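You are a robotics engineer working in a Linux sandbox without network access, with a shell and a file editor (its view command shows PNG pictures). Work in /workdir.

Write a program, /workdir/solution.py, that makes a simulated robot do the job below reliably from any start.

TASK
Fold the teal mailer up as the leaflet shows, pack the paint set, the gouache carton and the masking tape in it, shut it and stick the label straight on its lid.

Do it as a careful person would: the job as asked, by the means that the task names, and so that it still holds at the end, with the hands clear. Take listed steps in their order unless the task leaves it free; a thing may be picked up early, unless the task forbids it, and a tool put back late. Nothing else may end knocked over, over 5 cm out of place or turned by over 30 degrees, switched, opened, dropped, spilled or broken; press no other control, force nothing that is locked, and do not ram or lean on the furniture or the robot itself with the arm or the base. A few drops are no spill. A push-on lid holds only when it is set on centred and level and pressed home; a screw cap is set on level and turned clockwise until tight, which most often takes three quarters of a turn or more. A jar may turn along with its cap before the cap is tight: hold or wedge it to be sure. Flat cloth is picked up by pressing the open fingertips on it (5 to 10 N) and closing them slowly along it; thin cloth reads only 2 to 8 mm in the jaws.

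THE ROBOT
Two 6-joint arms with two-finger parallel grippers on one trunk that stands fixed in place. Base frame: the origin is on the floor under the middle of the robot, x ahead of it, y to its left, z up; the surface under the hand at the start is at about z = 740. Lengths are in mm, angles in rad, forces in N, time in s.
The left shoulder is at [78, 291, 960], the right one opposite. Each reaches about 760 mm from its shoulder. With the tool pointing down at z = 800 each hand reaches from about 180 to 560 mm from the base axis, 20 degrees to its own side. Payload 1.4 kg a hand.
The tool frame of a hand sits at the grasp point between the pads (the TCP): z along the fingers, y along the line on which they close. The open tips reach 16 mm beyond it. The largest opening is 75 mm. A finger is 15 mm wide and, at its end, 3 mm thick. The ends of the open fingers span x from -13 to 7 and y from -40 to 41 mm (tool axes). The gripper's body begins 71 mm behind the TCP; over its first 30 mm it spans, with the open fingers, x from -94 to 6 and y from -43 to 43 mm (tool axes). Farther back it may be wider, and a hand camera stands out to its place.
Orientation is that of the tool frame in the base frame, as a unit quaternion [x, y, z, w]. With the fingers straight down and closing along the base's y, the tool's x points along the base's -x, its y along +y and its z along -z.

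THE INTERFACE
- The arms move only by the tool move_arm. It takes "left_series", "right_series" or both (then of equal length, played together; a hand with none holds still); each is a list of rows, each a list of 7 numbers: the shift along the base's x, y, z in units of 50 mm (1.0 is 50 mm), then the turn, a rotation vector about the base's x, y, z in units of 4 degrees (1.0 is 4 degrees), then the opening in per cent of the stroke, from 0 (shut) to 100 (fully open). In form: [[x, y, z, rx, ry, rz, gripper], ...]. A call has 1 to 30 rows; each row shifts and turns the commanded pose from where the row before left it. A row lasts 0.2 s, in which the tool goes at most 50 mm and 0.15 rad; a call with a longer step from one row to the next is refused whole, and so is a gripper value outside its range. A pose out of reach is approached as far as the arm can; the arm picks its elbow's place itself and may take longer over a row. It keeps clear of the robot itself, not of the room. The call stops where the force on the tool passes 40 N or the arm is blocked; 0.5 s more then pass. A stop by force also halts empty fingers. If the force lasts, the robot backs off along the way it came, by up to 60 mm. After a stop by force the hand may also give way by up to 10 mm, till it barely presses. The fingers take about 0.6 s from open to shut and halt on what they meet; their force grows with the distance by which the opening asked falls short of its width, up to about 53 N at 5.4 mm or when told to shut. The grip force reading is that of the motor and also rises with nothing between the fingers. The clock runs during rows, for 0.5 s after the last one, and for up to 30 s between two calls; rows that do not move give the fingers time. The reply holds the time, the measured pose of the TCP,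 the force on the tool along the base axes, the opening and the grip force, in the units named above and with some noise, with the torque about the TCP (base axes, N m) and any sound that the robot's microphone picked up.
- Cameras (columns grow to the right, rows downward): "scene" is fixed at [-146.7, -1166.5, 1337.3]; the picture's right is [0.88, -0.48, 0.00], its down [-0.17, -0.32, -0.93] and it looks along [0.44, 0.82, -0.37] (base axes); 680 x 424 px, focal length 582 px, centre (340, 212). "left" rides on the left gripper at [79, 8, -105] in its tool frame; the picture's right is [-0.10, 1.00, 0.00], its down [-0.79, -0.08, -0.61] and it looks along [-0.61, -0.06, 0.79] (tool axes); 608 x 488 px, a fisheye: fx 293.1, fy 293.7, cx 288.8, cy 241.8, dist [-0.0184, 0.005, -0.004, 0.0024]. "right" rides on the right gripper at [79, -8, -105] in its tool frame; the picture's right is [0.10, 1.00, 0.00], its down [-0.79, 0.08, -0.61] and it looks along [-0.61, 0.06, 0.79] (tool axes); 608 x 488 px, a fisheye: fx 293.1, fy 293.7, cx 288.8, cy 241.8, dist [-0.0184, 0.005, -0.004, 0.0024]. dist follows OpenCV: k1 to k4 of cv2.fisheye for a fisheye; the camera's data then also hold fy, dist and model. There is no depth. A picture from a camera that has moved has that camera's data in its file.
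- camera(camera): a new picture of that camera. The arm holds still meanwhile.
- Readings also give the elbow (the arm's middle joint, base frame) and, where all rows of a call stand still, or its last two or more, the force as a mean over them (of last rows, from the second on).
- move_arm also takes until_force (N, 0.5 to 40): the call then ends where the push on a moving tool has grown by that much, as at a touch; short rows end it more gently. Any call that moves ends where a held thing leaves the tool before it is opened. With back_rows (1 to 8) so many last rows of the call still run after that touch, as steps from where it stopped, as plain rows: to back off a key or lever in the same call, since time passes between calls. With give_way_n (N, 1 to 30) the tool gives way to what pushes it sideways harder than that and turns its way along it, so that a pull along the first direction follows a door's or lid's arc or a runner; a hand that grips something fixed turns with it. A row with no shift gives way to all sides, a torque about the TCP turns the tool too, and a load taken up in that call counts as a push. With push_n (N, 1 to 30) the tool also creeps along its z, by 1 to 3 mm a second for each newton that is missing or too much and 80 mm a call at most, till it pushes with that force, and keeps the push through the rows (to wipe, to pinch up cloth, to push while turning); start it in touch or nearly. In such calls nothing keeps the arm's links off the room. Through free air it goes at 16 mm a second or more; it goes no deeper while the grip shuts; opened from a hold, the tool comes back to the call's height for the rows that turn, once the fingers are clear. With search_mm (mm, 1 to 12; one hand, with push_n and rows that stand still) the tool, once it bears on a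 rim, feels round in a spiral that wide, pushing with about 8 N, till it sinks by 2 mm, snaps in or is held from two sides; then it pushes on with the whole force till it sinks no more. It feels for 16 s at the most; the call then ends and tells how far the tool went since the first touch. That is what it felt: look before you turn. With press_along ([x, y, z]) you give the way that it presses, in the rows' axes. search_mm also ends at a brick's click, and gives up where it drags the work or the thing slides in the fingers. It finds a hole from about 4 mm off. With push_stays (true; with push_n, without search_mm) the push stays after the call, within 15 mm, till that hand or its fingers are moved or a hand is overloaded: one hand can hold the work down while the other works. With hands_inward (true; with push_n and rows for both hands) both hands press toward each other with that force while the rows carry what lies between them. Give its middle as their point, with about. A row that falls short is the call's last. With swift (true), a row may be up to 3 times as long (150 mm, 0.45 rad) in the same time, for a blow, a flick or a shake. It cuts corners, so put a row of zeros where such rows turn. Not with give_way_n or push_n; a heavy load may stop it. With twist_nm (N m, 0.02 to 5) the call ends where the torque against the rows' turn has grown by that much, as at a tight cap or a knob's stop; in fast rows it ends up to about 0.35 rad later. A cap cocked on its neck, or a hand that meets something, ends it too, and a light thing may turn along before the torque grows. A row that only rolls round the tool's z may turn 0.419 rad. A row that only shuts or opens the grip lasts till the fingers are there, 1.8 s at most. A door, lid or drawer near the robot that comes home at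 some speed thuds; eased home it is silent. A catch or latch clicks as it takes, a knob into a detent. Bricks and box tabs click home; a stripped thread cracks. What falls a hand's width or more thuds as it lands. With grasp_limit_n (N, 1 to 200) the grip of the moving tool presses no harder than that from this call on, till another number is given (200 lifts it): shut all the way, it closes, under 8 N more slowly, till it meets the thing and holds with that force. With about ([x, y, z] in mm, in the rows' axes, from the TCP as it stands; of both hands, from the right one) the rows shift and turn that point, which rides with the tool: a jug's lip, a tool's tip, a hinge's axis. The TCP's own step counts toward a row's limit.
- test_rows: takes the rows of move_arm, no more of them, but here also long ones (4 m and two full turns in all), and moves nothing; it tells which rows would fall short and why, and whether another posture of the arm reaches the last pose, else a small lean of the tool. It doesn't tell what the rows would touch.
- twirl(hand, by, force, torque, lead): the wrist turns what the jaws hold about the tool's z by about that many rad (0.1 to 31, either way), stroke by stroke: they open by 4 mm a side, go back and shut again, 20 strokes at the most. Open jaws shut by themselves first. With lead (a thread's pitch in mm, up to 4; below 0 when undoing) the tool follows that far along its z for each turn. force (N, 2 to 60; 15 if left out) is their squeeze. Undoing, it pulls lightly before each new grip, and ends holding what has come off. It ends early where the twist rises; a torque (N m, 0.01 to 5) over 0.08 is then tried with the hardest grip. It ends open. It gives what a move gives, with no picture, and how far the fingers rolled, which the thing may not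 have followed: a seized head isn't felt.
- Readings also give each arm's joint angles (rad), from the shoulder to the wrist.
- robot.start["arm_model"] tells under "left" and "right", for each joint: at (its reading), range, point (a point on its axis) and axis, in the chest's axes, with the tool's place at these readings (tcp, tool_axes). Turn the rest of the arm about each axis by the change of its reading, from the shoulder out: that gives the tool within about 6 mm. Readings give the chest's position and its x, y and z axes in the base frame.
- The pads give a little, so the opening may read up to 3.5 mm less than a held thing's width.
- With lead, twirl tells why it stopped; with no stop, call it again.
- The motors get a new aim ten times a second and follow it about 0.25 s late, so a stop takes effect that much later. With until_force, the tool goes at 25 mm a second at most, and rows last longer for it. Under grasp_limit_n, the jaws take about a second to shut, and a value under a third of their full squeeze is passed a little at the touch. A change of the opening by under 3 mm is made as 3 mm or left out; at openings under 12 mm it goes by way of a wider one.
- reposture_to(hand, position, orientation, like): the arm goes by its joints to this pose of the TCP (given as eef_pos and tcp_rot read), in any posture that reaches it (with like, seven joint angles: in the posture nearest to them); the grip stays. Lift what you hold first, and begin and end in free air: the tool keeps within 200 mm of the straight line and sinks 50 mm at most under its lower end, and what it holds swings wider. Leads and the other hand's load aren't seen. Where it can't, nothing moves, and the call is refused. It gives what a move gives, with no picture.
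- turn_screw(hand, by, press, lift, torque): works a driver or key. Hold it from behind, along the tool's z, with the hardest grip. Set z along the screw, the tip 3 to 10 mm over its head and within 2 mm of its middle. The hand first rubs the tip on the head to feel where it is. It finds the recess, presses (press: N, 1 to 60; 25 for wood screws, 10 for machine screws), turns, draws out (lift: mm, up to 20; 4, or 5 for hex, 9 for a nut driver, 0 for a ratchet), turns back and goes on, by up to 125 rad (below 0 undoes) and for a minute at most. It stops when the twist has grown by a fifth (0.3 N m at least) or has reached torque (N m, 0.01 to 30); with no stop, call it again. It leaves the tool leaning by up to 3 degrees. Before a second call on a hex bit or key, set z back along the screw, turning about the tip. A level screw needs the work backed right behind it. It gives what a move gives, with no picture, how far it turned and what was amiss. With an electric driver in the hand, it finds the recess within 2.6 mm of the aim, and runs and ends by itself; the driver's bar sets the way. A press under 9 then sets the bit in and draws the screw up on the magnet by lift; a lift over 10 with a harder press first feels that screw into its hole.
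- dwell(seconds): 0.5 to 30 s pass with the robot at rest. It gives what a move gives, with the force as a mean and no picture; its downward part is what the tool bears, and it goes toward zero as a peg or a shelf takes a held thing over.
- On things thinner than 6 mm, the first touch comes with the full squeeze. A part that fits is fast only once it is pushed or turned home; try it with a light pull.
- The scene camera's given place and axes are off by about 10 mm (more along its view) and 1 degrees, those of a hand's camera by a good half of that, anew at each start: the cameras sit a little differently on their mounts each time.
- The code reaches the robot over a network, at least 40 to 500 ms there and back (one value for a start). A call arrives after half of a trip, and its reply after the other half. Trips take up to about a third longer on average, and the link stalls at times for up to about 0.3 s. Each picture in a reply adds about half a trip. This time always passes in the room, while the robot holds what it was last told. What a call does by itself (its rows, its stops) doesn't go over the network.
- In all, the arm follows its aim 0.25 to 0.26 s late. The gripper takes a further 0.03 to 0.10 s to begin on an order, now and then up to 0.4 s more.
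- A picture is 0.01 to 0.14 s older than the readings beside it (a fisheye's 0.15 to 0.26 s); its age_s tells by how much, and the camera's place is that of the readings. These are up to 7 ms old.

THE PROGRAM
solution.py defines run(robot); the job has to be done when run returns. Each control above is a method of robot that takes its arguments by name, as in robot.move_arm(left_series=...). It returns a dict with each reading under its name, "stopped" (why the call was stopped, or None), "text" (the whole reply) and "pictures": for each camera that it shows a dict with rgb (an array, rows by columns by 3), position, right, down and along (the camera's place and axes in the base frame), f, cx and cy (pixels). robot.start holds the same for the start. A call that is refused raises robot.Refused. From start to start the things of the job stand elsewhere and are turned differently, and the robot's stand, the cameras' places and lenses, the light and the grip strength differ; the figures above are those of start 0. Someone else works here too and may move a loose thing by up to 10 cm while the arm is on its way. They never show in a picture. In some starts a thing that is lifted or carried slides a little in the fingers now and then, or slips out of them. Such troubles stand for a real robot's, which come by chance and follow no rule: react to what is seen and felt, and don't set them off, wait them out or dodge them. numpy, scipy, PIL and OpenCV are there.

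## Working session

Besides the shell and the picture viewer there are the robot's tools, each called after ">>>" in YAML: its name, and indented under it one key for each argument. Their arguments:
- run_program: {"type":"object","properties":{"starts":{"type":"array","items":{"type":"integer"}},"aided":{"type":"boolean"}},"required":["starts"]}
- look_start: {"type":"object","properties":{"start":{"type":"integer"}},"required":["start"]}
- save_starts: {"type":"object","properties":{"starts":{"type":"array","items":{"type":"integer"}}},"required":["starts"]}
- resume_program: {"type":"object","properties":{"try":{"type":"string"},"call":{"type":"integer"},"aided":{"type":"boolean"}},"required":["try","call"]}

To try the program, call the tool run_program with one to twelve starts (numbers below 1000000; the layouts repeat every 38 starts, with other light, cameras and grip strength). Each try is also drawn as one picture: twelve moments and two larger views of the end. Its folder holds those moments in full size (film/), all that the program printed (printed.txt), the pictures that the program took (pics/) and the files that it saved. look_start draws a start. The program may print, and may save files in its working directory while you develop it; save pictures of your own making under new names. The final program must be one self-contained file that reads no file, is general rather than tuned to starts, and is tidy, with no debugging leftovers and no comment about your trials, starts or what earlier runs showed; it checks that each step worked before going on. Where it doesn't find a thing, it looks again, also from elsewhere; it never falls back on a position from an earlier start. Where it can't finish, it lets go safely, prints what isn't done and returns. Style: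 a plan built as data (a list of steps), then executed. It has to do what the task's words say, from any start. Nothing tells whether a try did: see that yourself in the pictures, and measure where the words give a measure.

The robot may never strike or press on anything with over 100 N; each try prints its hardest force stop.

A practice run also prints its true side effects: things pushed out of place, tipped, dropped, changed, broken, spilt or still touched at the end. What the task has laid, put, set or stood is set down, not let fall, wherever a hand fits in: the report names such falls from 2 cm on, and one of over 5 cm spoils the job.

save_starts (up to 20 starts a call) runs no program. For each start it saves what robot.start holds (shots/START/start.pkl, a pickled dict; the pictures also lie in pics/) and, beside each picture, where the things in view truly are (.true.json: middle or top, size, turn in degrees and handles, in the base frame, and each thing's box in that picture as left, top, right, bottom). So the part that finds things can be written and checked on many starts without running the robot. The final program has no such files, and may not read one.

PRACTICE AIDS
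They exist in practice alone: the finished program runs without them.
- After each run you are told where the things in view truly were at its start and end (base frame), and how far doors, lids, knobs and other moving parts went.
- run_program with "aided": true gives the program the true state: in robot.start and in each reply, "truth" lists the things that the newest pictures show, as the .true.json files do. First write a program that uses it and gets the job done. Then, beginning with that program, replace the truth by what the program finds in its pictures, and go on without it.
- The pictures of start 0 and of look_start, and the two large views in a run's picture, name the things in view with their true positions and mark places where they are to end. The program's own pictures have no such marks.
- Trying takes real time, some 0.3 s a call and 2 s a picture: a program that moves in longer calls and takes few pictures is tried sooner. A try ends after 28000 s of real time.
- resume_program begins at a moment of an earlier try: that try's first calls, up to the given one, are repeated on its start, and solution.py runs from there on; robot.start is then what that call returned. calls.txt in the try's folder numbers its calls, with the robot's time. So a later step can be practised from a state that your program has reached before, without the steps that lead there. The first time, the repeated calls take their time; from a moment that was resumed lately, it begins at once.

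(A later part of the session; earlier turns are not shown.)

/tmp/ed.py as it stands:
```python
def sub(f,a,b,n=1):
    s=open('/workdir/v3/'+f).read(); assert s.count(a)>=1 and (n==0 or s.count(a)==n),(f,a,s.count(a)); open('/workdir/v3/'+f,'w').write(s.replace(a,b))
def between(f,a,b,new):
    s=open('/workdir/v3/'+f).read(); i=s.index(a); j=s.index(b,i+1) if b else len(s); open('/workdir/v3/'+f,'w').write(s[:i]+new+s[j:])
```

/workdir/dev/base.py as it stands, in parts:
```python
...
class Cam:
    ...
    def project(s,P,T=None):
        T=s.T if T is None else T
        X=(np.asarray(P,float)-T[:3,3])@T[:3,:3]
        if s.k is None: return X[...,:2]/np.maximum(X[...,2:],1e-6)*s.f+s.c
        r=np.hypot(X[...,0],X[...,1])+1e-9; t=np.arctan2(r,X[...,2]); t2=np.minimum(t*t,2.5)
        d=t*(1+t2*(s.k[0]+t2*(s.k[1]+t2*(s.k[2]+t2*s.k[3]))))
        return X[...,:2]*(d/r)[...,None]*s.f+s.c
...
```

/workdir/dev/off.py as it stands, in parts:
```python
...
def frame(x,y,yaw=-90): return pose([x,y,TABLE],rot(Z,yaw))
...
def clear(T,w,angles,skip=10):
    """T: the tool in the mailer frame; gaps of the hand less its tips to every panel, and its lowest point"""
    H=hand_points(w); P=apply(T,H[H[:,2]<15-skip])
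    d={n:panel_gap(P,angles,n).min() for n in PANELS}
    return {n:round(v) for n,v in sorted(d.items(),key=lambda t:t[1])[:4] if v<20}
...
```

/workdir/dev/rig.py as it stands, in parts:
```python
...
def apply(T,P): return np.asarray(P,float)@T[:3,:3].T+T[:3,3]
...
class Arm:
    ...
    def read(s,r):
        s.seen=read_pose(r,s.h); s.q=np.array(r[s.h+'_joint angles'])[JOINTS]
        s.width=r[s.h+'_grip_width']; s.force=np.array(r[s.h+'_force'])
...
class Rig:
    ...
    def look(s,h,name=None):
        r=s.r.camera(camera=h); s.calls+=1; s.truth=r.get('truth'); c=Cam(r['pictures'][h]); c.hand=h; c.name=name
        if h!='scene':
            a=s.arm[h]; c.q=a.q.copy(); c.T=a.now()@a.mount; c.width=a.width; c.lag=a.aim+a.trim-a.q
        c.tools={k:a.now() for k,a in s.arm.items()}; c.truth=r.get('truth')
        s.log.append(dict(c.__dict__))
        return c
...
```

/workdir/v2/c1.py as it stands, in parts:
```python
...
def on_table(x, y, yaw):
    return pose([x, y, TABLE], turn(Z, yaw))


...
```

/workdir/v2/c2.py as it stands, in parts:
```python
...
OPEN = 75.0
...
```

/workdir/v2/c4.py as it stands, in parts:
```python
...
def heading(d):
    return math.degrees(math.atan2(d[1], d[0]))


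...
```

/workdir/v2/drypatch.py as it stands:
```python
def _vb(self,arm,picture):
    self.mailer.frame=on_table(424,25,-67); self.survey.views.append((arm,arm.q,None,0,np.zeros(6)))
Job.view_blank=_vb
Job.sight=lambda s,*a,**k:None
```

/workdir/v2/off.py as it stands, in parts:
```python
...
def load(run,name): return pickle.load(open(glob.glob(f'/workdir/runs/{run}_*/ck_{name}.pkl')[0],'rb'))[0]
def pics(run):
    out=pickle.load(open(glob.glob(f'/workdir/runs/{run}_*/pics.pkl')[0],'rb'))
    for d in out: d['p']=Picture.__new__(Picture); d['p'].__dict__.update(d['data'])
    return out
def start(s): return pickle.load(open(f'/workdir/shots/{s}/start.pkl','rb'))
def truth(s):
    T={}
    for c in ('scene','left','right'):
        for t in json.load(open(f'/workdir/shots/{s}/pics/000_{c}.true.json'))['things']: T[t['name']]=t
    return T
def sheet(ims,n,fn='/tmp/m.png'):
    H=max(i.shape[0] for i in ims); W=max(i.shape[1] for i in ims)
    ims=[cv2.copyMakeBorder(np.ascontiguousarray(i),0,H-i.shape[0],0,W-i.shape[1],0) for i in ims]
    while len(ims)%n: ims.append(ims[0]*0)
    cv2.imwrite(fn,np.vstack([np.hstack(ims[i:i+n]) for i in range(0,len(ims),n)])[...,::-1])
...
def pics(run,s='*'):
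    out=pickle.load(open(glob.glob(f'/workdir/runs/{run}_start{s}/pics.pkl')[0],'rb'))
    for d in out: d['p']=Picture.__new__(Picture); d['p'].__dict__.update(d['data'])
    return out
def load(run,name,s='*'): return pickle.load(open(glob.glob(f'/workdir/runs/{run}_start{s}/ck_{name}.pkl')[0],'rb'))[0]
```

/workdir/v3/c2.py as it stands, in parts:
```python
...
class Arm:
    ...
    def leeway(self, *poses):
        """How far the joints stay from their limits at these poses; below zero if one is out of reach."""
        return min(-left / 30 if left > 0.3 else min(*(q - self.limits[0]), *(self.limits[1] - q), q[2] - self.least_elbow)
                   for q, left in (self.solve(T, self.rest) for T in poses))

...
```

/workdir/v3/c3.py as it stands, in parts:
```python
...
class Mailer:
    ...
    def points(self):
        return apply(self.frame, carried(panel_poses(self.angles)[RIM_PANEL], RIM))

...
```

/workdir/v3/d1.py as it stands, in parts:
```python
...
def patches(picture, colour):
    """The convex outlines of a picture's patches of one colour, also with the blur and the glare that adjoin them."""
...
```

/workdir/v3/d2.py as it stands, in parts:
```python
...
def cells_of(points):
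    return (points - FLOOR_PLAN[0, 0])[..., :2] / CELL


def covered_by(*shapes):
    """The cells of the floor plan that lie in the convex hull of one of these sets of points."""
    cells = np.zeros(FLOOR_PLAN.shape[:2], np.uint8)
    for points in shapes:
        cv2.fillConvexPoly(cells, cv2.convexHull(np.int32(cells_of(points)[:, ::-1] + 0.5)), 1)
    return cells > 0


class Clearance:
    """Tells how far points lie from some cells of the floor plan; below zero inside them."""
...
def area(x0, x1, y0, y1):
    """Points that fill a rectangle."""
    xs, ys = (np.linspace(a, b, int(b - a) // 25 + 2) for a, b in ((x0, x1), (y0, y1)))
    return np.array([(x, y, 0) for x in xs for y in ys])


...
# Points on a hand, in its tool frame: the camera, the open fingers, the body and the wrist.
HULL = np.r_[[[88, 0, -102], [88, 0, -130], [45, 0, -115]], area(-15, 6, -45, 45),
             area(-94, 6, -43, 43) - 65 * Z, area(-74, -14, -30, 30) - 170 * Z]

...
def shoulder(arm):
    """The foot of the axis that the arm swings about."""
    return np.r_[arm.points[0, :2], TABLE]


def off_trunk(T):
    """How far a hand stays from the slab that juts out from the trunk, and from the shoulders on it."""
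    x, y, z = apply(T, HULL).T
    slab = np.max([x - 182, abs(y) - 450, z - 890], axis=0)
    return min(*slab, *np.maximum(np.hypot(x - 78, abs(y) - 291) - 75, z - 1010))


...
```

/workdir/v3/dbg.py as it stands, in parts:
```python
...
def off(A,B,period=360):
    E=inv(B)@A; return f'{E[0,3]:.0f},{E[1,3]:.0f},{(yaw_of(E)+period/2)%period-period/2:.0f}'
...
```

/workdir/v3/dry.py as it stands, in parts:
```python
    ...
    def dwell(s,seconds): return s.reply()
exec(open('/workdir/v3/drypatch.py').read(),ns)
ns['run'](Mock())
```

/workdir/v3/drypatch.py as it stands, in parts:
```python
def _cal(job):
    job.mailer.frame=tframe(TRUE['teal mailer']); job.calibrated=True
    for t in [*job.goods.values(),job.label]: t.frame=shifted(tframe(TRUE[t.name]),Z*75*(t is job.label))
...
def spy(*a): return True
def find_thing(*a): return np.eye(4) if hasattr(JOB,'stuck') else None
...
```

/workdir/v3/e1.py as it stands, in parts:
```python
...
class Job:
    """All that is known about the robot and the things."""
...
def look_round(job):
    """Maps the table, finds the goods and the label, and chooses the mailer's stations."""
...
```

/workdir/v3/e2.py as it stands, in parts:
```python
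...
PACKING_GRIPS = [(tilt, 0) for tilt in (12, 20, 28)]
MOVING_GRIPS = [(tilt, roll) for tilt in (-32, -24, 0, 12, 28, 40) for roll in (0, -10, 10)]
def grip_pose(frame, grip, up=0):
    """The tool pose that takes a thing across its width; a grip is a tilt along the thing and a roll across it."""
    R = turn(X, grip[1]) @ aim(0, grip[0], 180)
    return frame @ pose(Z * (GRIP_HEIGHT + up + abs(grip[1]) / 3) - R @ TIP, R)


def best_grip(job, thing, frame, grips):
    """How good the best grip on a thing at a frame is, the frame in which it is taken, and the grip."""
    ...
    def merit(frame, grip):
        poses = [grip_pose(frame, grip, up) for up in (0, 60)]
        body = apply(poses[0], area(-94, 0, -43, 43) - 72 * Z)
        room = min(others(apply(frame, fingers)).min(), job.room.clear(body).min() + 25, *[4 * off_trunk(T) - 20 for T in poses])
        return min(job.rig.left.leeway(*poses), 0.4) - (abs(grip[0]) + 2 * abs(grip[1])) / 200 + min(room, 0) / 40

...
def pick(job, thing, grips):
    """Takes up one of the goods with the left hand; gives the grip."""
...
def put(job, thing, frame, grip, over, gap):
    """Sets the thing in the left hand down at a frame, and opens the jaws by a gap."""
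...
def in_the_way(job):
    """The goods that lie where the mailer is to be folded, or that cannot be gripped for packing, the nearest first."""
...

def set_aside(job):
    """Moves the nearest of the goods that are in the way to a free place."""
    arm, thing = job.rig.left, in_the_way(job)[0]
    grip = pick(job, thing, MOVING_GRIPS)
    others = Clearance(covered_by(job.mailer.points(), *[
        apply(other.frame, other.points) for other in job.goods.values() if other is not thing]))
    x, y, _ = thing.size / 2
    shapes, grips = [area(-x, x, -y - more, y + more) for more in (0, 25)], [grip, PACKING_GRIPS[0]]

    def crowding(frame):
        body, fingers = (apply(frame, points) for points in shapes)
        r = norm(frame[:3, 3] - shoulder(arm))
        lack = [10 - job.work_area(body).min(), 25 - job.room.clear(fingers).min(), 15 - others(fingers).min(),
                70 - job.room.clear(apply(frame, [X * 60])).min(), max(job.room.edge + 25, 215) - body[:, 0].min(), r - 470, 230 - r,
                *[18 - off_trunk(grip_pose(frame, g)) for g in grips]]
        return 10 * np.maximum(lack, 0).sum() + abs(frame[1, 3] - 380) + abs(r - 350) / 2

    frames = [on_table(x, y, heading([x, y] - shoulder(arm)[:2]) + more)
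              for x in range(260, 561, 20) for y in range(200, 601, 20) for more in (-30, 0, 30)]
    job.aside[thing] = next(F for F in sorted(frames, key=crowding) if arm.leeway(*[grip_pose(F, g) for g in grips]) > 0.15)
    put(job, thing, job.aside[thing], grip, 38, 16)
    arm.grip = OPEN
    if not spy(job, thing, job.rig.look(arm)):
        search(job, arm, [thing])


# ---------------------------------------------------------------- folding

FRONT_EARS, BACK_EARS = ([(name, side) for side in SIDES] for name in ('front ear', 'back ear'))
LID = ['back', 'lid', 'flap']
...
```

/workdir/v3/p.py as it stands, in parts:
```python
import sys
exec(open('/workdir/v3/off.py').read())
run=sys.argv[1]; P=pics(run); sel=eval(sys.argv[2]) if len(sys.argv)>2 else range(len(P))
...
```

```bash
cd /workdir/v3 && sed -n '/STEP17/,/^45[0-9]/p' ../runs/150_start46/trace.txt | cut -c1-130; echo; sed -n '/STEP17/,/^46[0-9]/p' ../runs/150_start21/trace.txt | cut -c1-150
```

```text
   # STEP17 pack the gouache carton FEr=90 ba=89 fr=90 BEr=90 li=-35 Wr=87 Or=90 Tr=82 Ir=97 BEl=90 fl=88 Wl=88 Ol=90 FEl=90 Tl=83
   # ACT 17 pack gouache carton
412 L -337,-53,69 e-2,1,2 w75 | 
   # SPY gouac 5,-0,0
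414 L -336,-54,35 e-2,-2,-0 w52 | 
415 L -335,-54,6 e-1,-3,-1 w52 | 
416 L -336,-55,5 e-2,-4,-2 w28 | 
417 L -337,-51,45 e-3,1,-0 w28 | 
418 L -232,-21,47 e-2,-1,-1 w28 | 
   # SEE -3,1,-0
420 L -1,1,85 e-1,1,1 w28 | 
421 L -2,-3,23 e-2,-3,1 w28 | 
422 L -3,-4,6 e-3,-4,-4 f0,0,-1 w28 | 
423 L 0,0,9 e0,0,-1 w35 | 
424 L -2,-0,82 e-2,-0,-2 w35 | 
425 L -3,-25,78 e-3,-1,-2 w0 | 
426 L -4,-26,11 e-4,-2,-1 w0 | 
427 L -2,20,12 e-2,-2,-0 w0 | @=(407,-1,741,-81,0)
428 L -1,-23,89 e-1,-1,-1 w0 | 
429 L -230,-20,111 e-0,-0,3 w0 | 
   # SEE -3,2,-1
   # SPY gouac -3,4,0
   # STEP18 pack the paint set FEr=90 ba=89 fr=90 BEr=90 li=-35 Wr=87 Or=90 Tr=82 Ir=97 BEl=90 fl=88 Wl=88 Ol=90 FEl=90 Tl=83 Il=9
   # ACT 18 pack paint set
431 L -356,42,69 e-3,-3,2 w75 | 
   # SPY paint 5,0,-2
433 L -356,47,34 e-3,-3,-1 w75 | 
434 L -357,48,9 e-3,-2,2 w75 | 
435 L -356,46,6 e-3,-4,-1 w54 | 
436 L -357,49,44 e-4,-1,-1 w54 | 
437 L -237,-22,47 e-7,-2,-1 w54 | 
   # SEE -3,2,-0
439 L -32,-10,84 e-3,1,-0 w54 | 
440 L -34,-13,22 e-5,-2,-0 w54 | 
441 L -35,-14,9 e-6,-3,-1 f0,0,-1 w54 !fr | fr=89 @=(406,0,741,-81,0)
442 L -34,-14,9 e-5,-3,-1 w60 !fr | fr=88 @=(406,1,742,-79,0)
443 L -33,-13,83 e-4,-2,-1 w61 | fr=89 @=(406,1,741,-79,0)
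444 L -232,-20,109 e-2,-0,1 w61 | 
   # SEE -3,2,-1
   # SPY paint -4,4,6
   # ACT 18 pack paint set
446 L -43,-9,72 e-3,-0,2 w75 | 
448 L -138,-93,276 e-4,-0,0 w0 | 
   # SPY paint 3,7,2
450 L -36,-8,69 e-3,-1,2 w75 | 

   # STEP17 pack the gouache carton fr=90 Or=90 Il=98 FEr=90 ba=89 Tr=82 Tl=81 BEr=90 Ir=98 Ol=90 FEl=90 BEl=90 Wl=88 li=-36 Wr=87 fl=89 @=(407,2,741,
   # ACT 17 pack gouache carton
423 L -362,-20,67 e0,-1,-0 w75 | 
   # SPY gouac 17,1,-0
425 L -361,-19,35 e-1,-2,-0 w52 | 
426 L -361,-18,20 e-1,-1,13 w52 | 
427 L -354,-18,19 e6,-1,12 w28 | 
428 L -357,-17,46 e3,-0,1 w28 | 
429 L -230,-22,48 e0,-2,0 w28 | 
   # SEE -2,2,-1
431 L 1,-1,85 e1,-1,1 w28 | 
432 L -0,-3,21 e-0,-3,-1 w28 | 
433 L -3,-5,5 e-3,-5,-5 f0,0,-1 w28 | 
434 L 1,-2,9 e1,-2,-1 w35 | 
435 L -1,-1,84 e-1,-1,0 w35 | 
436 L -2,-27,79 e-2,-3,-1 w0 | 
437 L 0,-26,14 e0,-2,2 w0 | 
438 L 0,20,14 e0,-2,2 w0 | @=(411,3,741,-80,0)
439 L 0,-23,90 e0,-1,0 w0 | 
440 L -230,-22,108 e-0,-2,-0 w0 | 
   # SEE -2,2,-0
   # SPY gouac -0,3,-1
   # STEP18 pack the paint set fr=90 Or=90 Il=98 FEr=90 ba=89 Tr=82 Tl=81 BEr=90 Ir=98 Ol=90 FEl=90 BEl=90 Wl=88 li=-36 Wr=87 fl=89 @=(411,3,741,-80,0
   # ACT 18 pack paint set
442 L -355,42,68 e-0,-2,1 w75 | 
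   # SPY paint 5,3,1
444 L -357,43,35 e-1,-3,0 w75 | 
445 L -356,44,8 e-0,-1,1 w75 | 
446 L -357,43,6 e-1,-3,-1 w54 | 
447 L -356,43,44 e0,-3,-1 w54 | 
448 L -232,-25,46 e-2,-5,-2 w54 | 
   # SEE -2,2,-0
450 L -30,-13,81 e-1,-2,-3 w54 | 
451 L -30,-14,32 e-1,-3,10 w54 | 
452 L -30,-12,32 e-1,-1,22 f0,0,-1 w54 | 
453 L -26,-11,28 e3,-0,18 w61 | 
454 L -30,-12,85 e-1,-1,1 w61 | 
455 L -231,-22,109 e-1,-2,1 w61 | 
   # SEE -1,3,-0
   # SPY paint -11,11,-2
   # ACT 18 pack paint set
457 L -46,-9,73 e-1,-1,3 w75 | 
459 L -134,-102,277 e-0,-3,2 w0 | 
   # SPY paint 6,13,-2
461 L -28,-7,68 e0,-2,1 w75 | 
```

```bash
cd /workdir/v3 && cat > /tmp/t.py <<'EOF'
exec(open('/workdir/v3/off.py').read())
P=pics(150,21); d=[d for d in P if d['call']==424][0]; j=load(150,'17.0',21); th=j.goods['gouache carton']; p=d['p']
im=p.rgb.copy()
for h in patches(p,'blue'): cv2.polylines(im,[np.int32(h)],True,(255,0,0),1)
F=find_thing(p,th,0,lambda x,y:True)
for u in p.project(apply(F,th.points)): cv2.circle(im,tuple(np.int32(u)),2,(0,255,0),-1)
print(F[:3,3],th.frame[:3,3],[(n,t['centre'],t['yaw']) for n,t in d['things'].items() if n in j.goods])
d2=[d for d in P if d['call']==458][0]
sheet([im,d2['p'].rgb],2)
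EOF
python3 /tmp/t.py
```

```text
[332.4 353.8 740. ] [329.9 355.9 740. ] [('paint set', [395.0, 360.0, 750.0], 10.0), ('gouache carton', [316.0, 358.0, 771.0], -17.0), ('masking tape', [315.0, 338.0, 749.0], 106.0)]
```

View /tmp/m.png

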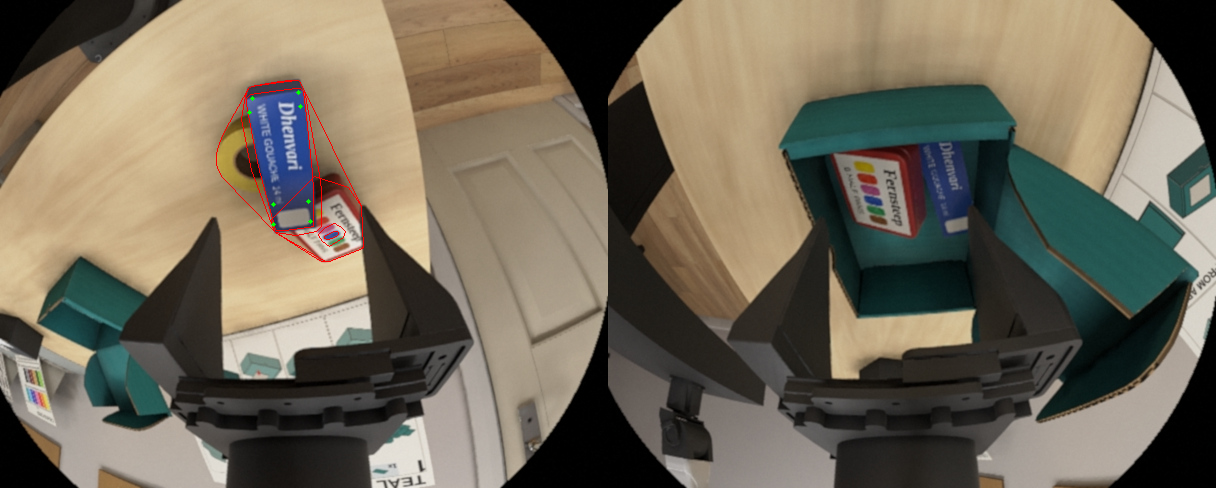

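```bash
cd /workdir/v3 && cat > /tmp/t.py <<'EOF'
exec(open('/workdir/v3/off.py').read())
ims=[]
for run,s in (150,21),(150,41),(150,27),(149,25),(150,46),(149,33),(149,4),(150,9):
    j=load(run,'3.0',s); c=j.room.clear.field; w=j.work_area.field
    im=np.zeros(c.shape+(3,),np.uint8); im[c>0]=(200,180,140); im[(c>0)&(c<25)]=(170,150,110); im[(w<0)&(c>0)]=(120,200,200); im[:int((j.room.edge-100)/10)]//=2
    im=cv2.resize(im,None,fx=4,fy=4,interpolation=0)
    for t in j.goods.values(): cv2.polylines(im,[cv2.convexHull(np.int32((cells_of(apply(t.frame,t.points))[:,::-1]+.5)*4))],True,(255,0,0),1)
    im=np.ascontiguousarray(im[::-1,::-1][:,:360]); cv2.putText(im,str(s),(5,20),0,.7,(255,255,255),2); ims.append(im)
sheet(ims,4)
EOF
python3 /tmp/t.py; sed -n '/STEP2 /,/STEP3 /p' ../runs/150_start21/trace.txt | grep "SPY\|f0,0" | cut -c1-100
```

```text
   # SPY paint 5,-1,1
64 L -542,43,6 e-2,-0,-1 f0,0,-1 w54 | 
   # SPY paint 3,2,0
   # SPY maski 0,-4,-0
76 L -519,-36,6 e-1,-1,-1 f0,0,-1 w49 | 
   # SPY maski 3,-4,-0
   # SPY gouac 2,1,-0
88 L -539,-36,25 e-0,1,18 f0,0,-1 w28 | 
   # SPY gouac 12,2,-1
```

View /tmp/m.png

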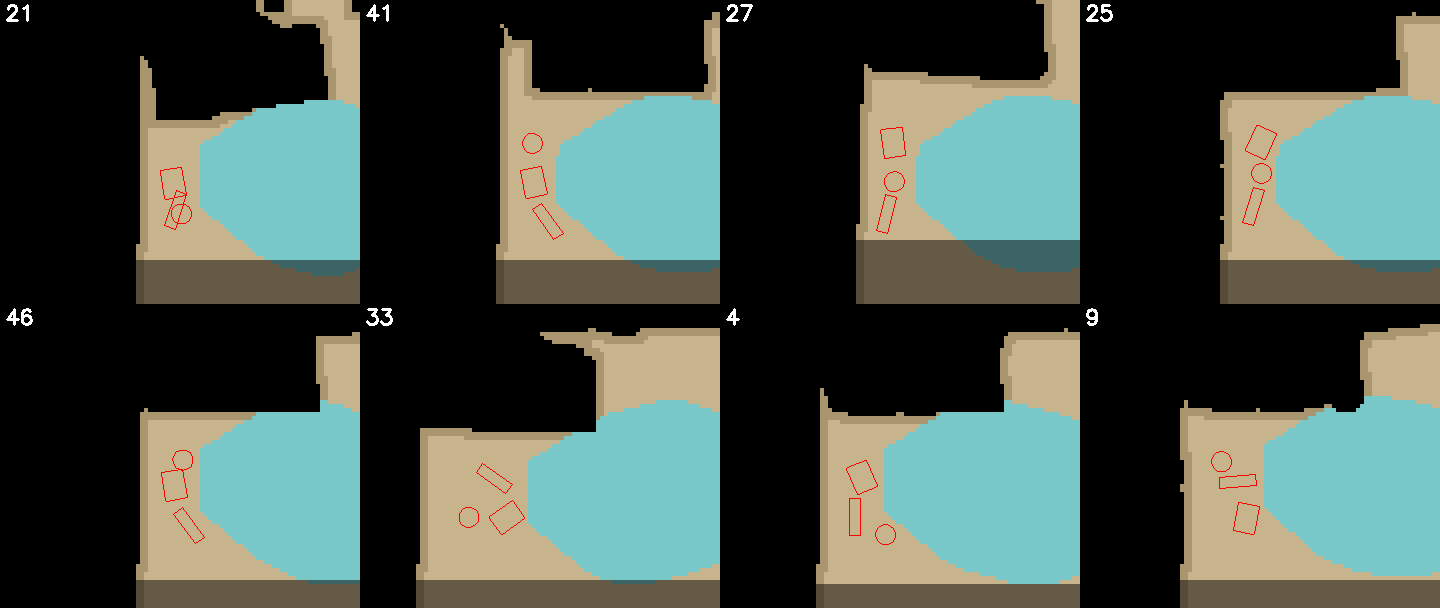

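```bash
cd /workdir/v3 && cat > /tmp/e.py <<'EOF'
from ed import *
between('e2.py','def set_aside(job):','\n\n# ---------------------------------------------------------------- folding','''def free_place(job, thing, grip):
    """A frame beside the work area at which a thing can be set down with this grip and later be taken for packing."""
    arm, grips = job.rig.left, [grip, PACKING_GRIPS[0]]
    others = Clearance(covered_by(job.mailer.points(), *[
        apply(other.frame, other.points) for other in job.goods.values() if other is not thing]))
    x, y, _ = thing.size / 2
    shapes = area(-x, x, -y, y), area(-12, 24, -y - 25, y + 25), np.concatenate([apply(grip_pose(np.eye(4), g), BODY) for g in grips])

    def crowding(frame):
        own, fingers, body = (apply(frame, points) for points in shapes)
        r = norm(frame[:3, 3] - shoulder(arm))
        lack = [10 - job.work_area(own).min(), 3 * (30 - job.room.clear(own).min()), -job.room.clear(body).min(),
                5 * (18 - others(own).min()), 5 * (8 - others(fingers).min()), max(job.room.edge + 25, 215) - own[:, 0].min(),
                r - 470, 230 - r, *[18 - off_trunk(grip_pose(frame, g)) for g in grips]]
        return 10 * np.maximum(lack, 0).sum() + abs(frame[1, 3] - 370) + abs(r - 420)

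    frames = [on_table(x, y, heading([x, y] - shoulder(arm)[:2]) + more)
              for x in range(260, 561, 15) for y in range(200, 601, 20) for more in (-30, -10, 10, 30)]
    return next(F for F in sorted(frames, key=crowding) if arm.leeway(*[grip_pose(F, g) for g in grips]) > 0.15)


def set_aside(job):
    """Moves the nearest of the goods that are in the way to a free place."""
    arm, thing = job.rig.left, in_the_way(job)[0]
    grip = pick(job, thing, MOVING_GRIPS)
    job.aside[thing] = free_place(job, thing, grip)
    put(job, thing, job.aside[thing], grip, 38, 16)
    arm.grip = OPEN
    if not spy(job, thing, job.rig.look(arm)):
        search(job, arm, [thing])
''')
sub('e2.py',"body = apply(poses[0], area(-94, 0, -43, 43) - 72 * Z)","body = apply(poses[0], BODY)")
sub('d2.py',"""HULL = np.r_[[[88, 0, -102], [88, 0, -130], [45, 0, -115]], area(-15, 6, -45, 45),
             area(-94, 6, -43, 43) - 65 * Z, area(-74, -14, -30, 30) - 170 * Z]""","""BODY = area(-94, 6, -43, 43) - 68 * Z
HULL = np.r_[[[88, 0, -102], [88, 0, -130], [45, 0, -115]], area(-15, 6, -45, 45), BODY, area(-74, -14, -30, 30) - 170 * Z]""")
EOF
PYTHONPATH=. python3 /tmp/e.py; cat > /workdir/v3/aside.py <<'EOF'
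exec(open('/workdir/v3/off.py').read())
import dbg_ns if False else None
EOF
cat > /workdir/v3/aside.py <<'EOF'
exec(open('/workdir/v3/off.py').read())
ims=[]
for S in range(int(sys.argv[1]),38,2):
    TRUE=truth(S); JOB=job=Job(type('R',(),{'start':start(S)}))
    if S<2: exec(open('/workdir/v3/drypatch.py').read())
    _cal(job)
    def search(*a): return []
    job.park=lambda *a:None
    look_round(job); t0=time.process_time(); n=0
    while in_the_way(job) and n<7:
        t=in_the_way(job)[0]; g=best_grip(job,t,t.frame,MOVING_GRIPS)[2]; t.frame=job.aside[t]=free_place(job,t,g); n+=1
    j=job; c=j.room.clear.field; w=j.work_area.field
    im=np.zeros(c.shape+(3,),np.uint8); im[c>0]=(200,180,140); im[(c>0)&(c<25)]=(170,150,110); im[(w<0)&(c>0)]=(120,200,200); im[:int((j.room.edge-100)/10)]//=2
    im=cv2.resize(im,None,fx=3,fy=3,interpolation=0)
    for t in j.goods.values(): cv2.polylines(im,[cv2.convexHull(np.int32((cells_of(apply(t.frame,t.points))[:,::-1]+.5)*3))],True,(255,0,0) if t in job.aside else (0,0,255),1)
    im=np.ascontiguousarray(im[::-1,::-1][50:,30:200]); cv2.putText(im,str(S),(5,15),0,.5,(255,255,255),2); ims.append(im)
    m=min(best_grip(job,t,t.frame,PACKING_GRIPS)[0] for t in job.goods.values())
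    print(S,n,'%.2f'%m,'t%.0f'%((time.process_time()-t0)/max(n,1)),end='; ')
sheet(ims,10,f'/tmp/a{sys.argv[1]}.png')
EOF
python3 aside.py 0 > /tmp/a.txt & python3 aside.py 1 > /tmp/b.txt; wait; cat /tmp/a.txt /tmp/b.txt; python3 -c "
import cv2,numpy as np; cv2.imwrite('/tmp/m.png',np.vstack([cv2.imread(f'/tmp/a{i}.png') for i in (0,1)]))"
```

```text
0 2 0.26 t2; 2 2 0.34 t1; 4 3 0.34 t1; 6 2 0.34 t1; 8 3 0.34 t1; 10 2 0.34 t1; 12 3 0.34 t1; 14 3 0.34 t1; 16 0 0.09 t1; 18 2 0.34 t1; 20 3 0.34 t1; 22 2 0.34 t1; 24 2 0.34 t1; 26 1 0.30 t2; 28 3 0.34 t1; 30 2 0.34 t1; 32 3 0.34 t1; 34 1 0.34 t2; 36 2 0.34 t1; 1 2 0.30 t1; 3 3 0.34 t1; 5 2 0.34 t1; 7 2 0.34 t1; 9 2 0.34 t1; 11 2 0.34 t2; 13 3 0.34 t1; 15 3 0.34 t1; 17 3 0.34 t1; 19 3 0.34 t1; 21 3 0.34 t1; 23 1 0.34 t2; 25 3 0.34 t1; 27 3 0.34 t1; 29 3 0.34 t1; 31 1 0.34 t2; 33 2 0.34 t2; 35 2 0.30 t1; 37 3 0.34 t1; 
```

View /tmp/m.png

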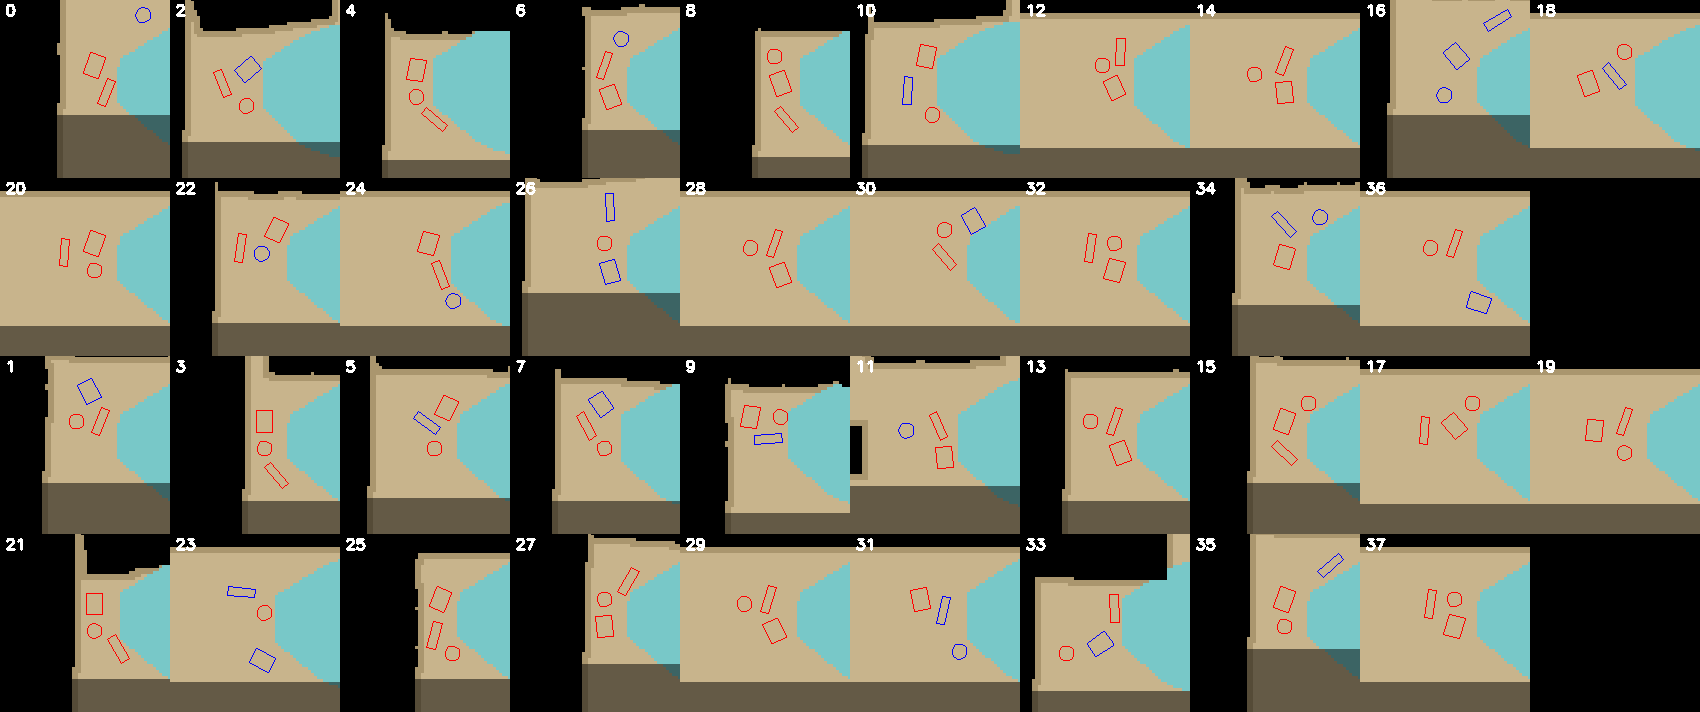

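```bash
cd /workdir/v3 && sed -n '/STEP4 /,/STEP5 /p' ../runs/150_start9/trace.txt | cut -c1-140; sed -n '/STEP6 /,$p' ../runs/150_start9/trace.txt | grep "SEE\|BLI" | tr -d '\n'; grep "SEE\|BLI" <(sed -n '/STEP5 /,/STEP6 /p' ../runs/150_start9/trace.txt); cat c3.py
```

```text
   # STEP4 raise the front wall Ol=1 Wl=1 @=(387,-11,742,1,0)
   # SEE 0,-1,1
   # ACT 4 raise_front
111 L -26,39,33 e0,-2,-0 w0 | 
112 L -25,18,13 e1,-0,-1 w0 | 
113 L -28,15,5 e-2,-3,2 f0,-5,-25 w0 | @=(387,-11,741,1,0)
114 R -27,-126,40 e-1,-1,-0 w46 | 
115 R -26,-122,10 e-0,-1,-0 w46 | 
116 R -29,-110,1 e-3,1,1 f0,12,-3 w46 | 
117 R -26,-111,5 e-0,-0,-0 f0,12,1 w46 | fr=6
118 R -27,-112,5 e-1,-1,-5 f0,12,-0 w46 | fr=8
119 R -27,-110,11 e-1,-1,-5 f0,13,0 w47 | fr=13
120 R -28,-108,19 e-2,-0,-1 f0,13,1 w47 | fr=22
121 R -27,-106,24 e-1,-0,-1 f0,13,-0 w46 | fr=27
122 R -27,-157,24 e0,-1,1 w46 | fr=8
123 R -28,-122,13 e-2,-1,1 w20 | 
124 R -27,-105,3 e-1,2,1 f-0,5,-2 w21 | fr=9
125 R -26,-106,14 e0,-2,1 f0,1,3 w20 | fr=19
126 R -26,-103,20 e-0,-5,-4 f0,2,2 w21 | fr=25
127 R -26,-100,29 e-0,-11,-3 f0,3,2 w21 | fr=35
128 R -26,-78,41 e0,-3,2 f0,5,0 w21 | fr=62
129 R -27,-67,42 e-0,-6,-1 f0,5,-1 w21 | fr=76
130 R -26,-48,41 e-0,-1,-1 f0,5,-4 w21 | fr=103
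131 R -29,-48,33 e-3,-13,-5 f0,4,-5 w21 | fr=108
132 R -30,-51,35 e0,0,0 w20 | fr=59 Ol=0 @=(388,14,742,-1,0) HALT1
133 L -30,13,8 e-4,-5,5 f0,-5,-25 w0 R -36,-35,13 e-10,-4,-22 f0,4,-6 w20 !fr | fr=61 @=(388,15,741,-1,0)
134 R -37,-32,7 e-11,-5,-25 f0,5,-7 w20 !fr | fr=60
135 R -37,-31,4 e-11,-9,-23 f0,5,-5 w20 !fr | 
136 R -38,-31,1 e-12,-13,-20 f0,3,-3 w20 !fr | fr=58
137 R -36,-30,2 e-10,-16,-14 f0,2,-2 w20 !fr | 
138 R -27,-98,76 e-1,2,-4 w20 | fr=56
139 L -26,63,39 e-0,-1,-2 w0 | 
140 L -111,350,204 e1,-2,-1 w0 | 
142 R -31,-187,195 e-1,7,-3 w0 | 
   # SEE -1,2,-0 fr=133/56 FEr=-17/-0 FEl=-10/0 t4.7
   # STEP5 raise the back wall fr=56 Wl=1 @=(388,15,741,-1,0)
   # SEE -0,-2,0 fr=136/56 ba=72/76 li=-20/-26 FEr=-17/-0   # SEE -1,2,0 fr=136/44 li=-21/-26 FEr=-17/-0 t1.3   # SEE -2,2,0 fr=136/44 li=-21/-26 FEr=-17/-0 t1.3   # SEE -2,2,0 fr=136/44 li=-21/-26 FEr=-17/-0 t1.2   # SEE -1,1,1 fr=135/56 FEr=-17/-0
   # SEE -0,-2,0 fr=136/56 ba=72/76 li=-20/-26 FEr=-17/-0
# ---------------------------------------------------------------- the mailer

BOARD = 3.0
SIDES = (1, -1)


def die_cut():
    """name: (parent, a point of the crease, the way from the crease to the free edge, outline), lying flat."""
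    def whole(half):
        return half + [(-x, y) for x, y in half[::-1]]

    notch = [(5.5, -101.6), (9.5, -105.5), (10.9, -111)]
    panels = {
        'base': (None, None, None, whole([(93.2, -56.5), (93.2, 56.5)])),
        'front': ('base', (0, -56.5), (0, -1), whole(notch + [(89.9, -111), (89.9, -56.5)])),
        'back': ('base', (0, 56.5), (0, 1), whole([(89.9, 56.5), (89.9, 111.7)])),
        'lid': ('back', (0, 111.7), (0, 1), whole([(82, 111.7), (82, 221)])),
        'flap': ('lid', (0, 221), (0, 1), whole([(77, 221), (77, 248), (74.5, 258), (68.5, 264), (60, 267.5)])),
    }
    ear = [(89.9, 59), (137.7, 59), (141.9, 63.5), (141.9, 93.3), (117.5, 107.3), (89.9, 109.4)]
    wing = [(82, 113), (89.9, 115.5), (103, 123), (112, 133.5), (127.5, 159.5), (127.5, 198), (82, 213.5)]
    for s in SIDES:
        for name, parent, outline in (
                ('front ear', 'front', [(x, -y) for x, y in ear]), ('back ear', 'back', ear), ('wing', 'lid', wing),
                ('outer', 'base', [(93.2, -57), (148.3, -57), (148.3, 57), (93.2, 57)]),
                ('top', ('outer', s), [(148.3, -53.8), (155.1, -53.8), (155.1, 53.8), (148.3, 53.8)]),
                ('inner', ('top', s), [(155.1, -53.8), (208, -50.4), (208, 50.4), (155.1, 53.8)])):
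            panels[name, s] = (parent, (s * outline[0][0], 0), (s, 0), [(s * x, y) for x, y in outline])
    return panels


PANELS = die_cut()


def panel_pose(name, angles):
    """Carries points of the flat blank to where they lie with the creases at these angles."""
    parent, point, out, _ = PANELS[name]
    if parent is None:
        return np.eye(4)
    crease = about(np.r_[point, BOARD / 2], turn((out[1], -out[0], 0), angles.get(name, 0)))
    return panel_pose(parent, angles) @ crease


def spot(name, angles, r, along):
    """A point r from a panel's crease on its outer face, the face's normal and the way up the panel."""
    _, point, out, _ = PANELS[name]
    P, out = panel_pose(name, angles), np.r_[out, 0]
    return apply(P, np.r_[point, 0] + out * r + np.abs(np.cross(out, Z)) * along), P[:3, 2], P[:3, :3] @ out


def hangs_on(name, crease):
    return name == crease or name is not None and hangs_on(PANELS[name][0], crease)


def flat_map():
    """The number of the panel at each half millimetre of the flat blank, and -1 beside it."""
    cells = np.full((1200, 1200), -1, np.int16)
    for k, panel in enumerate(PANELS.values()):
        cv2.fillPoly(cells, [np.int32(np.round(np.array(panel[3]) * 2 + 600))], k)
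    return cells


FLAT = flat_map()


def panel_at(points):
    return FLAT[tuple(np.clip(points[..., k] * 2 + 600.5, 0, 1199).astype(int) for k in (1, 0))]


def rim(step=5.0):
    """Points round all panels of the flat blank; for each the way along the edge, the way out and the panel's number."""
    found = []
    for k, panel in enumerate(PANELS.values()):
        corners = np.c_[panel[3], np.zeros(len(panel[3]))]
        sense = np.sign(np.cross(corners, np.roll(corners, -1, 0))[:, 2].sum())
        for a, b in zip(corners, np.roll(corners, -1, 0)):
            way, n = unit(b - a), math.ceil(norm(b - a) / step)
            found += [(a + (b - a) * t, way, np.cross(way, Z) * sense, k) for t in np.arange(1, n) / n]
    return [np.array(column) for column in zip(*found)]


RIM, RIM_WAY, RIM_OUT, RIM_PANEL = rim()
RIM_CUT = panel_at(RIM + RIM_OUT * 1.2) < 0


def panel_poses(angles):
    return np.array([panel_pose(name, angles) for name in PANELS])


def carried(poses, points):
    return np.einsum('nij,nj->ni', poses[:, :3, :3], points) + poses[:, :3, 3]


# ---------------------------------------------------------------- seeing the mailer

NEAR, FAR = (6, 3, 2), (16, 10, 6, 3, 2)        # how far off an edge is sought in each round of a fit, in pixels


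def is_teal(rgb):
    r, g, b = np.moveaxis(np.asarray(rgb, np.float32), -1, 0)
    return ((g - r) / (g + r + 20) > 0.14) & (g > 0.76 * b)


def teal_votes(rgb):
    """1 for the mailer's teal, 0 for what is as dark as the robot, and -1 for all else."""
    return np.where(is_teal(rgb), 1.0, -1.0 * (rgb[..., 0] > 85))


def sight_lines(poses, eye, rays):
    """How far each ray goes till it meets each panel; infinite where it misses."""
    back = inv(poses)
    eyes, rays = back[:, :3, :3] @ eye + back[:, :3, 3], np.einsum('kij,nj->kni', back[:, :3, :3], rays)
    t = (BOARD * (eyes[:, 2:] > BOARD / 2) - eyes[:, 2:]) / (rays[..., 2] + 1e-9)
    hit = panel_at(eyes[:, None] + rays * t[..., None]) == np.arange(len(poses))[:, None]
    return np.where(hit & (t > 0), t, np.inf)


def teal_borders(picture, T, angles):
    """The rim points at which teal should end, seen from T in the mailer's frame: panels, flat points, pixels, normals."""
    poses, eye = panel_poses(angles), T[:3, 3]
    P = poses[RIM_PANEL]
    upper = ((eye - carried(P, RIM)) * P[:, :3, 2]).sum(1, keepdims=True) > BOARD / 2
    near, far = RIM + Z * BOARD * upper, RIM + Z * BOARD * ~upper
    uv, *others = (picture.project(carried(P, p), T) for p in (near, near + RIM_WAY, near + RIM_OUT, far))
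    along, out, edge = np.array(others) - uv
    normals = along[:, ::-1] * [1, -1] / (norm(along, axis=1, keepdims=True) + 1e-9)
    normals *= np.sign((out * normals).sum(1, keepdims=True))
    inside, *outside = (sight_lines(poses, eye, picture.rays(uv + k * normals, T)) for k in (-2.5, 1.5, 4))
    own = inside[RIM_PANEL, np.arange(len(RIM))]
    shown = np.isfinite(own) & (np.minimum(inside, outside[0]).min(0) > np.minimum(own, norm(carried(P, near) - eye, axis=1)) - 3)
    alone = np.isinf(outside).all((0, 1)) | RIM_CUT & ((edge * normals).sum(1) > 1.3)
    keep = shown & alone & (norm(along, axis=1) > 0.2)
    return RIM_PANEL[keep], near[keep], uv[keep], normals[keep]


def find_edges(picture, pixels, normals, reach):
    """How far along each normal teal ends, whether it does, and whether the robot leaves that place in view."""
    t = np.arange(-reach - 4, reach + 4.01, 0.5)
    rgb = picture.sample(np.r_[pixels[:, None] + t[:, None] * normals[:, None], np.zeros((1, len(t), 2))])[:-1]
    green, tint = rgb[..., 1], rgb[..., 1] - rgb[..., 0]
    k, rows = np.arange(8, len(t) - 8), np.arange(len(pixels))[:, None]
    fall = tint[:, k - 2] + tint[:, k - 1] - tint[:, k + 1] - tint[:, k + 2]
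    fall *= is_teal(rgb)[:, k - 5] & (tint[:, k + 3] < 0.6 * tint[:, k - 5]) & (green[:, k + 8] > 0.6 * green[:, k - 5])
    fall *= 1 - 0.5 * np.abs(t[k]) / reach
    window = fall.argmax(1)[:, None] + 8 + np.arange(-4, 5)
    slope = np.maximum(tint[rows, window - 1] - tint[rows, window + 1], 0) ** 2 + 1e-6
    clear = (teal_votes(rgb[:, len(t) // 2 + np.array([-8, 8])]) != 0).all(1)
    return (slope * t[window]).sum(1) / slope.sum(1), fall.max(1) > 12, clear


def agreement(picture, T, angles, reach, crease='base'):
    """How many border points of the panels that hang on a crease find their edge, and how many are in view."""
    panels, _, pixels, normals = teal_borders(picture, T, angles)
    chosen = np.array([hangs_on(name, crease) for name in PANELS])[panels]
    offsets, good, clear = find_edges(picture, pixels[chosen], normals[chosen], reach)
    return (good * np.maximum(1 - (offsets / (reach + 1)) ** 2, 0)).sum(), (good | clear).sum()


def fit_borders(picture, frame, angles, free=(), slack=(1.0, 0.3), reaches=FAR):
    """Fits the mailer's frame and its free creases to a picture whose camera may be off by slack (mm, degrees).

    Gives the frame, the angles and the camera's pose in that frame.
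    """
    spread = np.r_[30, 30, 8, np.repeat(slack, 3), [15] * len(free)]
    x = np.zeros(len(spread))

    def state(x):
        F = nudged(frame, [x[0], x[1], 0, 0, 0, x[2]])
        return F, {**angles, **{name: angles.get(name, 0) + d for name, d in zip(free, x[9:])}}, inv(F) @ nudged(picture.pose, x[3:9])

    for reach in reaches:
        _, bent, T = state(x)
        panels, points, pixels, normals = teal_borders(picture, T, bent)
        offsets, good, _ = find_edges(picture, pixels, normals, reach)
        if good.sum() < 12:
            break

        def misfit(x):
            _, bent, T = state(x)
            return (((picture.project(carried(panel_poses(bent)[panels], points), T) - pixels) * normals).sum(1) - offsets)[good]

        errors = misfit(x)
        J = np.array([(misfit(x + 0.05 * e) - errors) / 0.05 for e in np.eye(len(x))]).T
        for _ in range(6):
            scale = max(0.5, 1.5 * np.median(np.abs(errors)))
            W = J.T / (1 + (errors / (2 * scale)) ** 2) / 4
            step = -np.linalg.solve(W @ J + np.diag(spread ** -2.0), W @ errors + x / spread ** 2)
            x, errors = x + step, errors + J @ step
    return state(x)


def find_blank(picture):
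    """The flat blank's frame as one picture suggests it, by matching its shape to a view from above."""
    cell = 6.0
    xs, ys = np.arange(-100, 950, cell), np.arange(-650, 650, cell)
    grid = np.stack([*np.meshgrid(xs, ys), np.full((len(ys), len(xs)), TABLE)], -1)
    votes, best = np.float32(teal_votes(picture.sample(picture.project(grid)))), (0, np.eye(4))
    patch = np.stack([*np.meshgrid(*[np.arange(-50, 51) * cell] * 2), np.zeros((101, 101))], -1)
    for yaw in range(0, 360, 4):
        shape = np.float32(panel_at(patch @ turn(Z, yaw)) >= 0)
        shape = 2 * shape - cv2.dilate(shape, np.ones((13, 13)))
        _, score, _, (i, j) = cv2.minMaxLoc(cv2.filter2D(votes, -1, shape, borderType=cv2.BORDER_CONSTANT))
        best = max(best, (score, on_table(xs[i], ys[j], yaw)), key=lambda b: b[0])
    return best[1]


def find_folded(picture, frame, angles):
    """The frame near a former one at which a partly folded mailer covers the most teal."""
    points = carried(panel_poses(angles)[RIM_PANEL], RIM - RIM_OUT * 5)[::5]
    shifts = np.stack([*np.mgrid[-130:131:10, -130:131:10], np.zeros((27, 27))], -1).reshape(-1, 3)
    best = (-np.inf, frame)
    for yaw in range(-42, 43, 6):
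        F = nudged(frame, [0, 0, 0, 0, 0, yaw])
        scores = teal_votes(picture.sample(picture.project(apply(F, points) + shifts[:, None]))).sum(1)
        best = max(best, (scores.max(), shifted(F, shifts[scores.argmax()])), key=lambda b: b[0])
    return best[1]


class Mailer:
    """Where the mailer is taken to lie, and how far each of its creases is taken to be bent."""

    def __init__(self):
        self.frame, self.angles = None, dict.fromkeys(PANELS, 0.0)

    def points(self):
        return apply(self.frame, carried(panel_poses(self.angles)[RIM_PANEL], RIM))

    def fit(self, picture, frame, free, reaches):
        """Its frame and angles by one picture, starting from a frame; also the share of its borders that agree."""
        frame, angles, T = fit_borders(picture, frame, self.angles, free, reaches=reaches)
        for crease in free:
            found, shown = agreement(picture, T, angles, 2, crease)
            if found < 0.7 * shown + 2:
                def score(angle):
                    found, shown = agreement(picture, T, {**angles, crease: angle}, 5, crease)
                    return found - 0.4 * shown - abs(angle - self.angles[crease]) / 40

                angle = max(range(-48, 91 if crease == 'lid' else 115, 6), key=score)
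                frame, angles, T = fit_borders(picture, frame, {**angles, crease: angle}, free, reaches=NEAR)
        angles['lid'] = min(angles['lid'], 91)
        found, shown = agreement(picture, T, angles, 2)
        return found / max(shown, 50), frame, angles

    def locate(self, picture, free):
        """Updates the frame and the free creases; gives whether the picture showed the mailer clearly."""
        fits = [self.fit(picture, self.frame, free, reaches) for reaches in (NEAR, FAR)]
        if max(fit[0] for fit in fits) < 0.7:
            rough = find_blank(picture) if self.angles['back'] < 20 else find_folded(picture, self.frame, self.angles)
            fits.append(self.fit(picture, rough, free, FAR))
        share, frame, angles = max(fits, key=lambda fit: fit[0])
        if share > 0.5:
            self.frame = frame
            self.angles.update(angles)
        return share > 0.5
```

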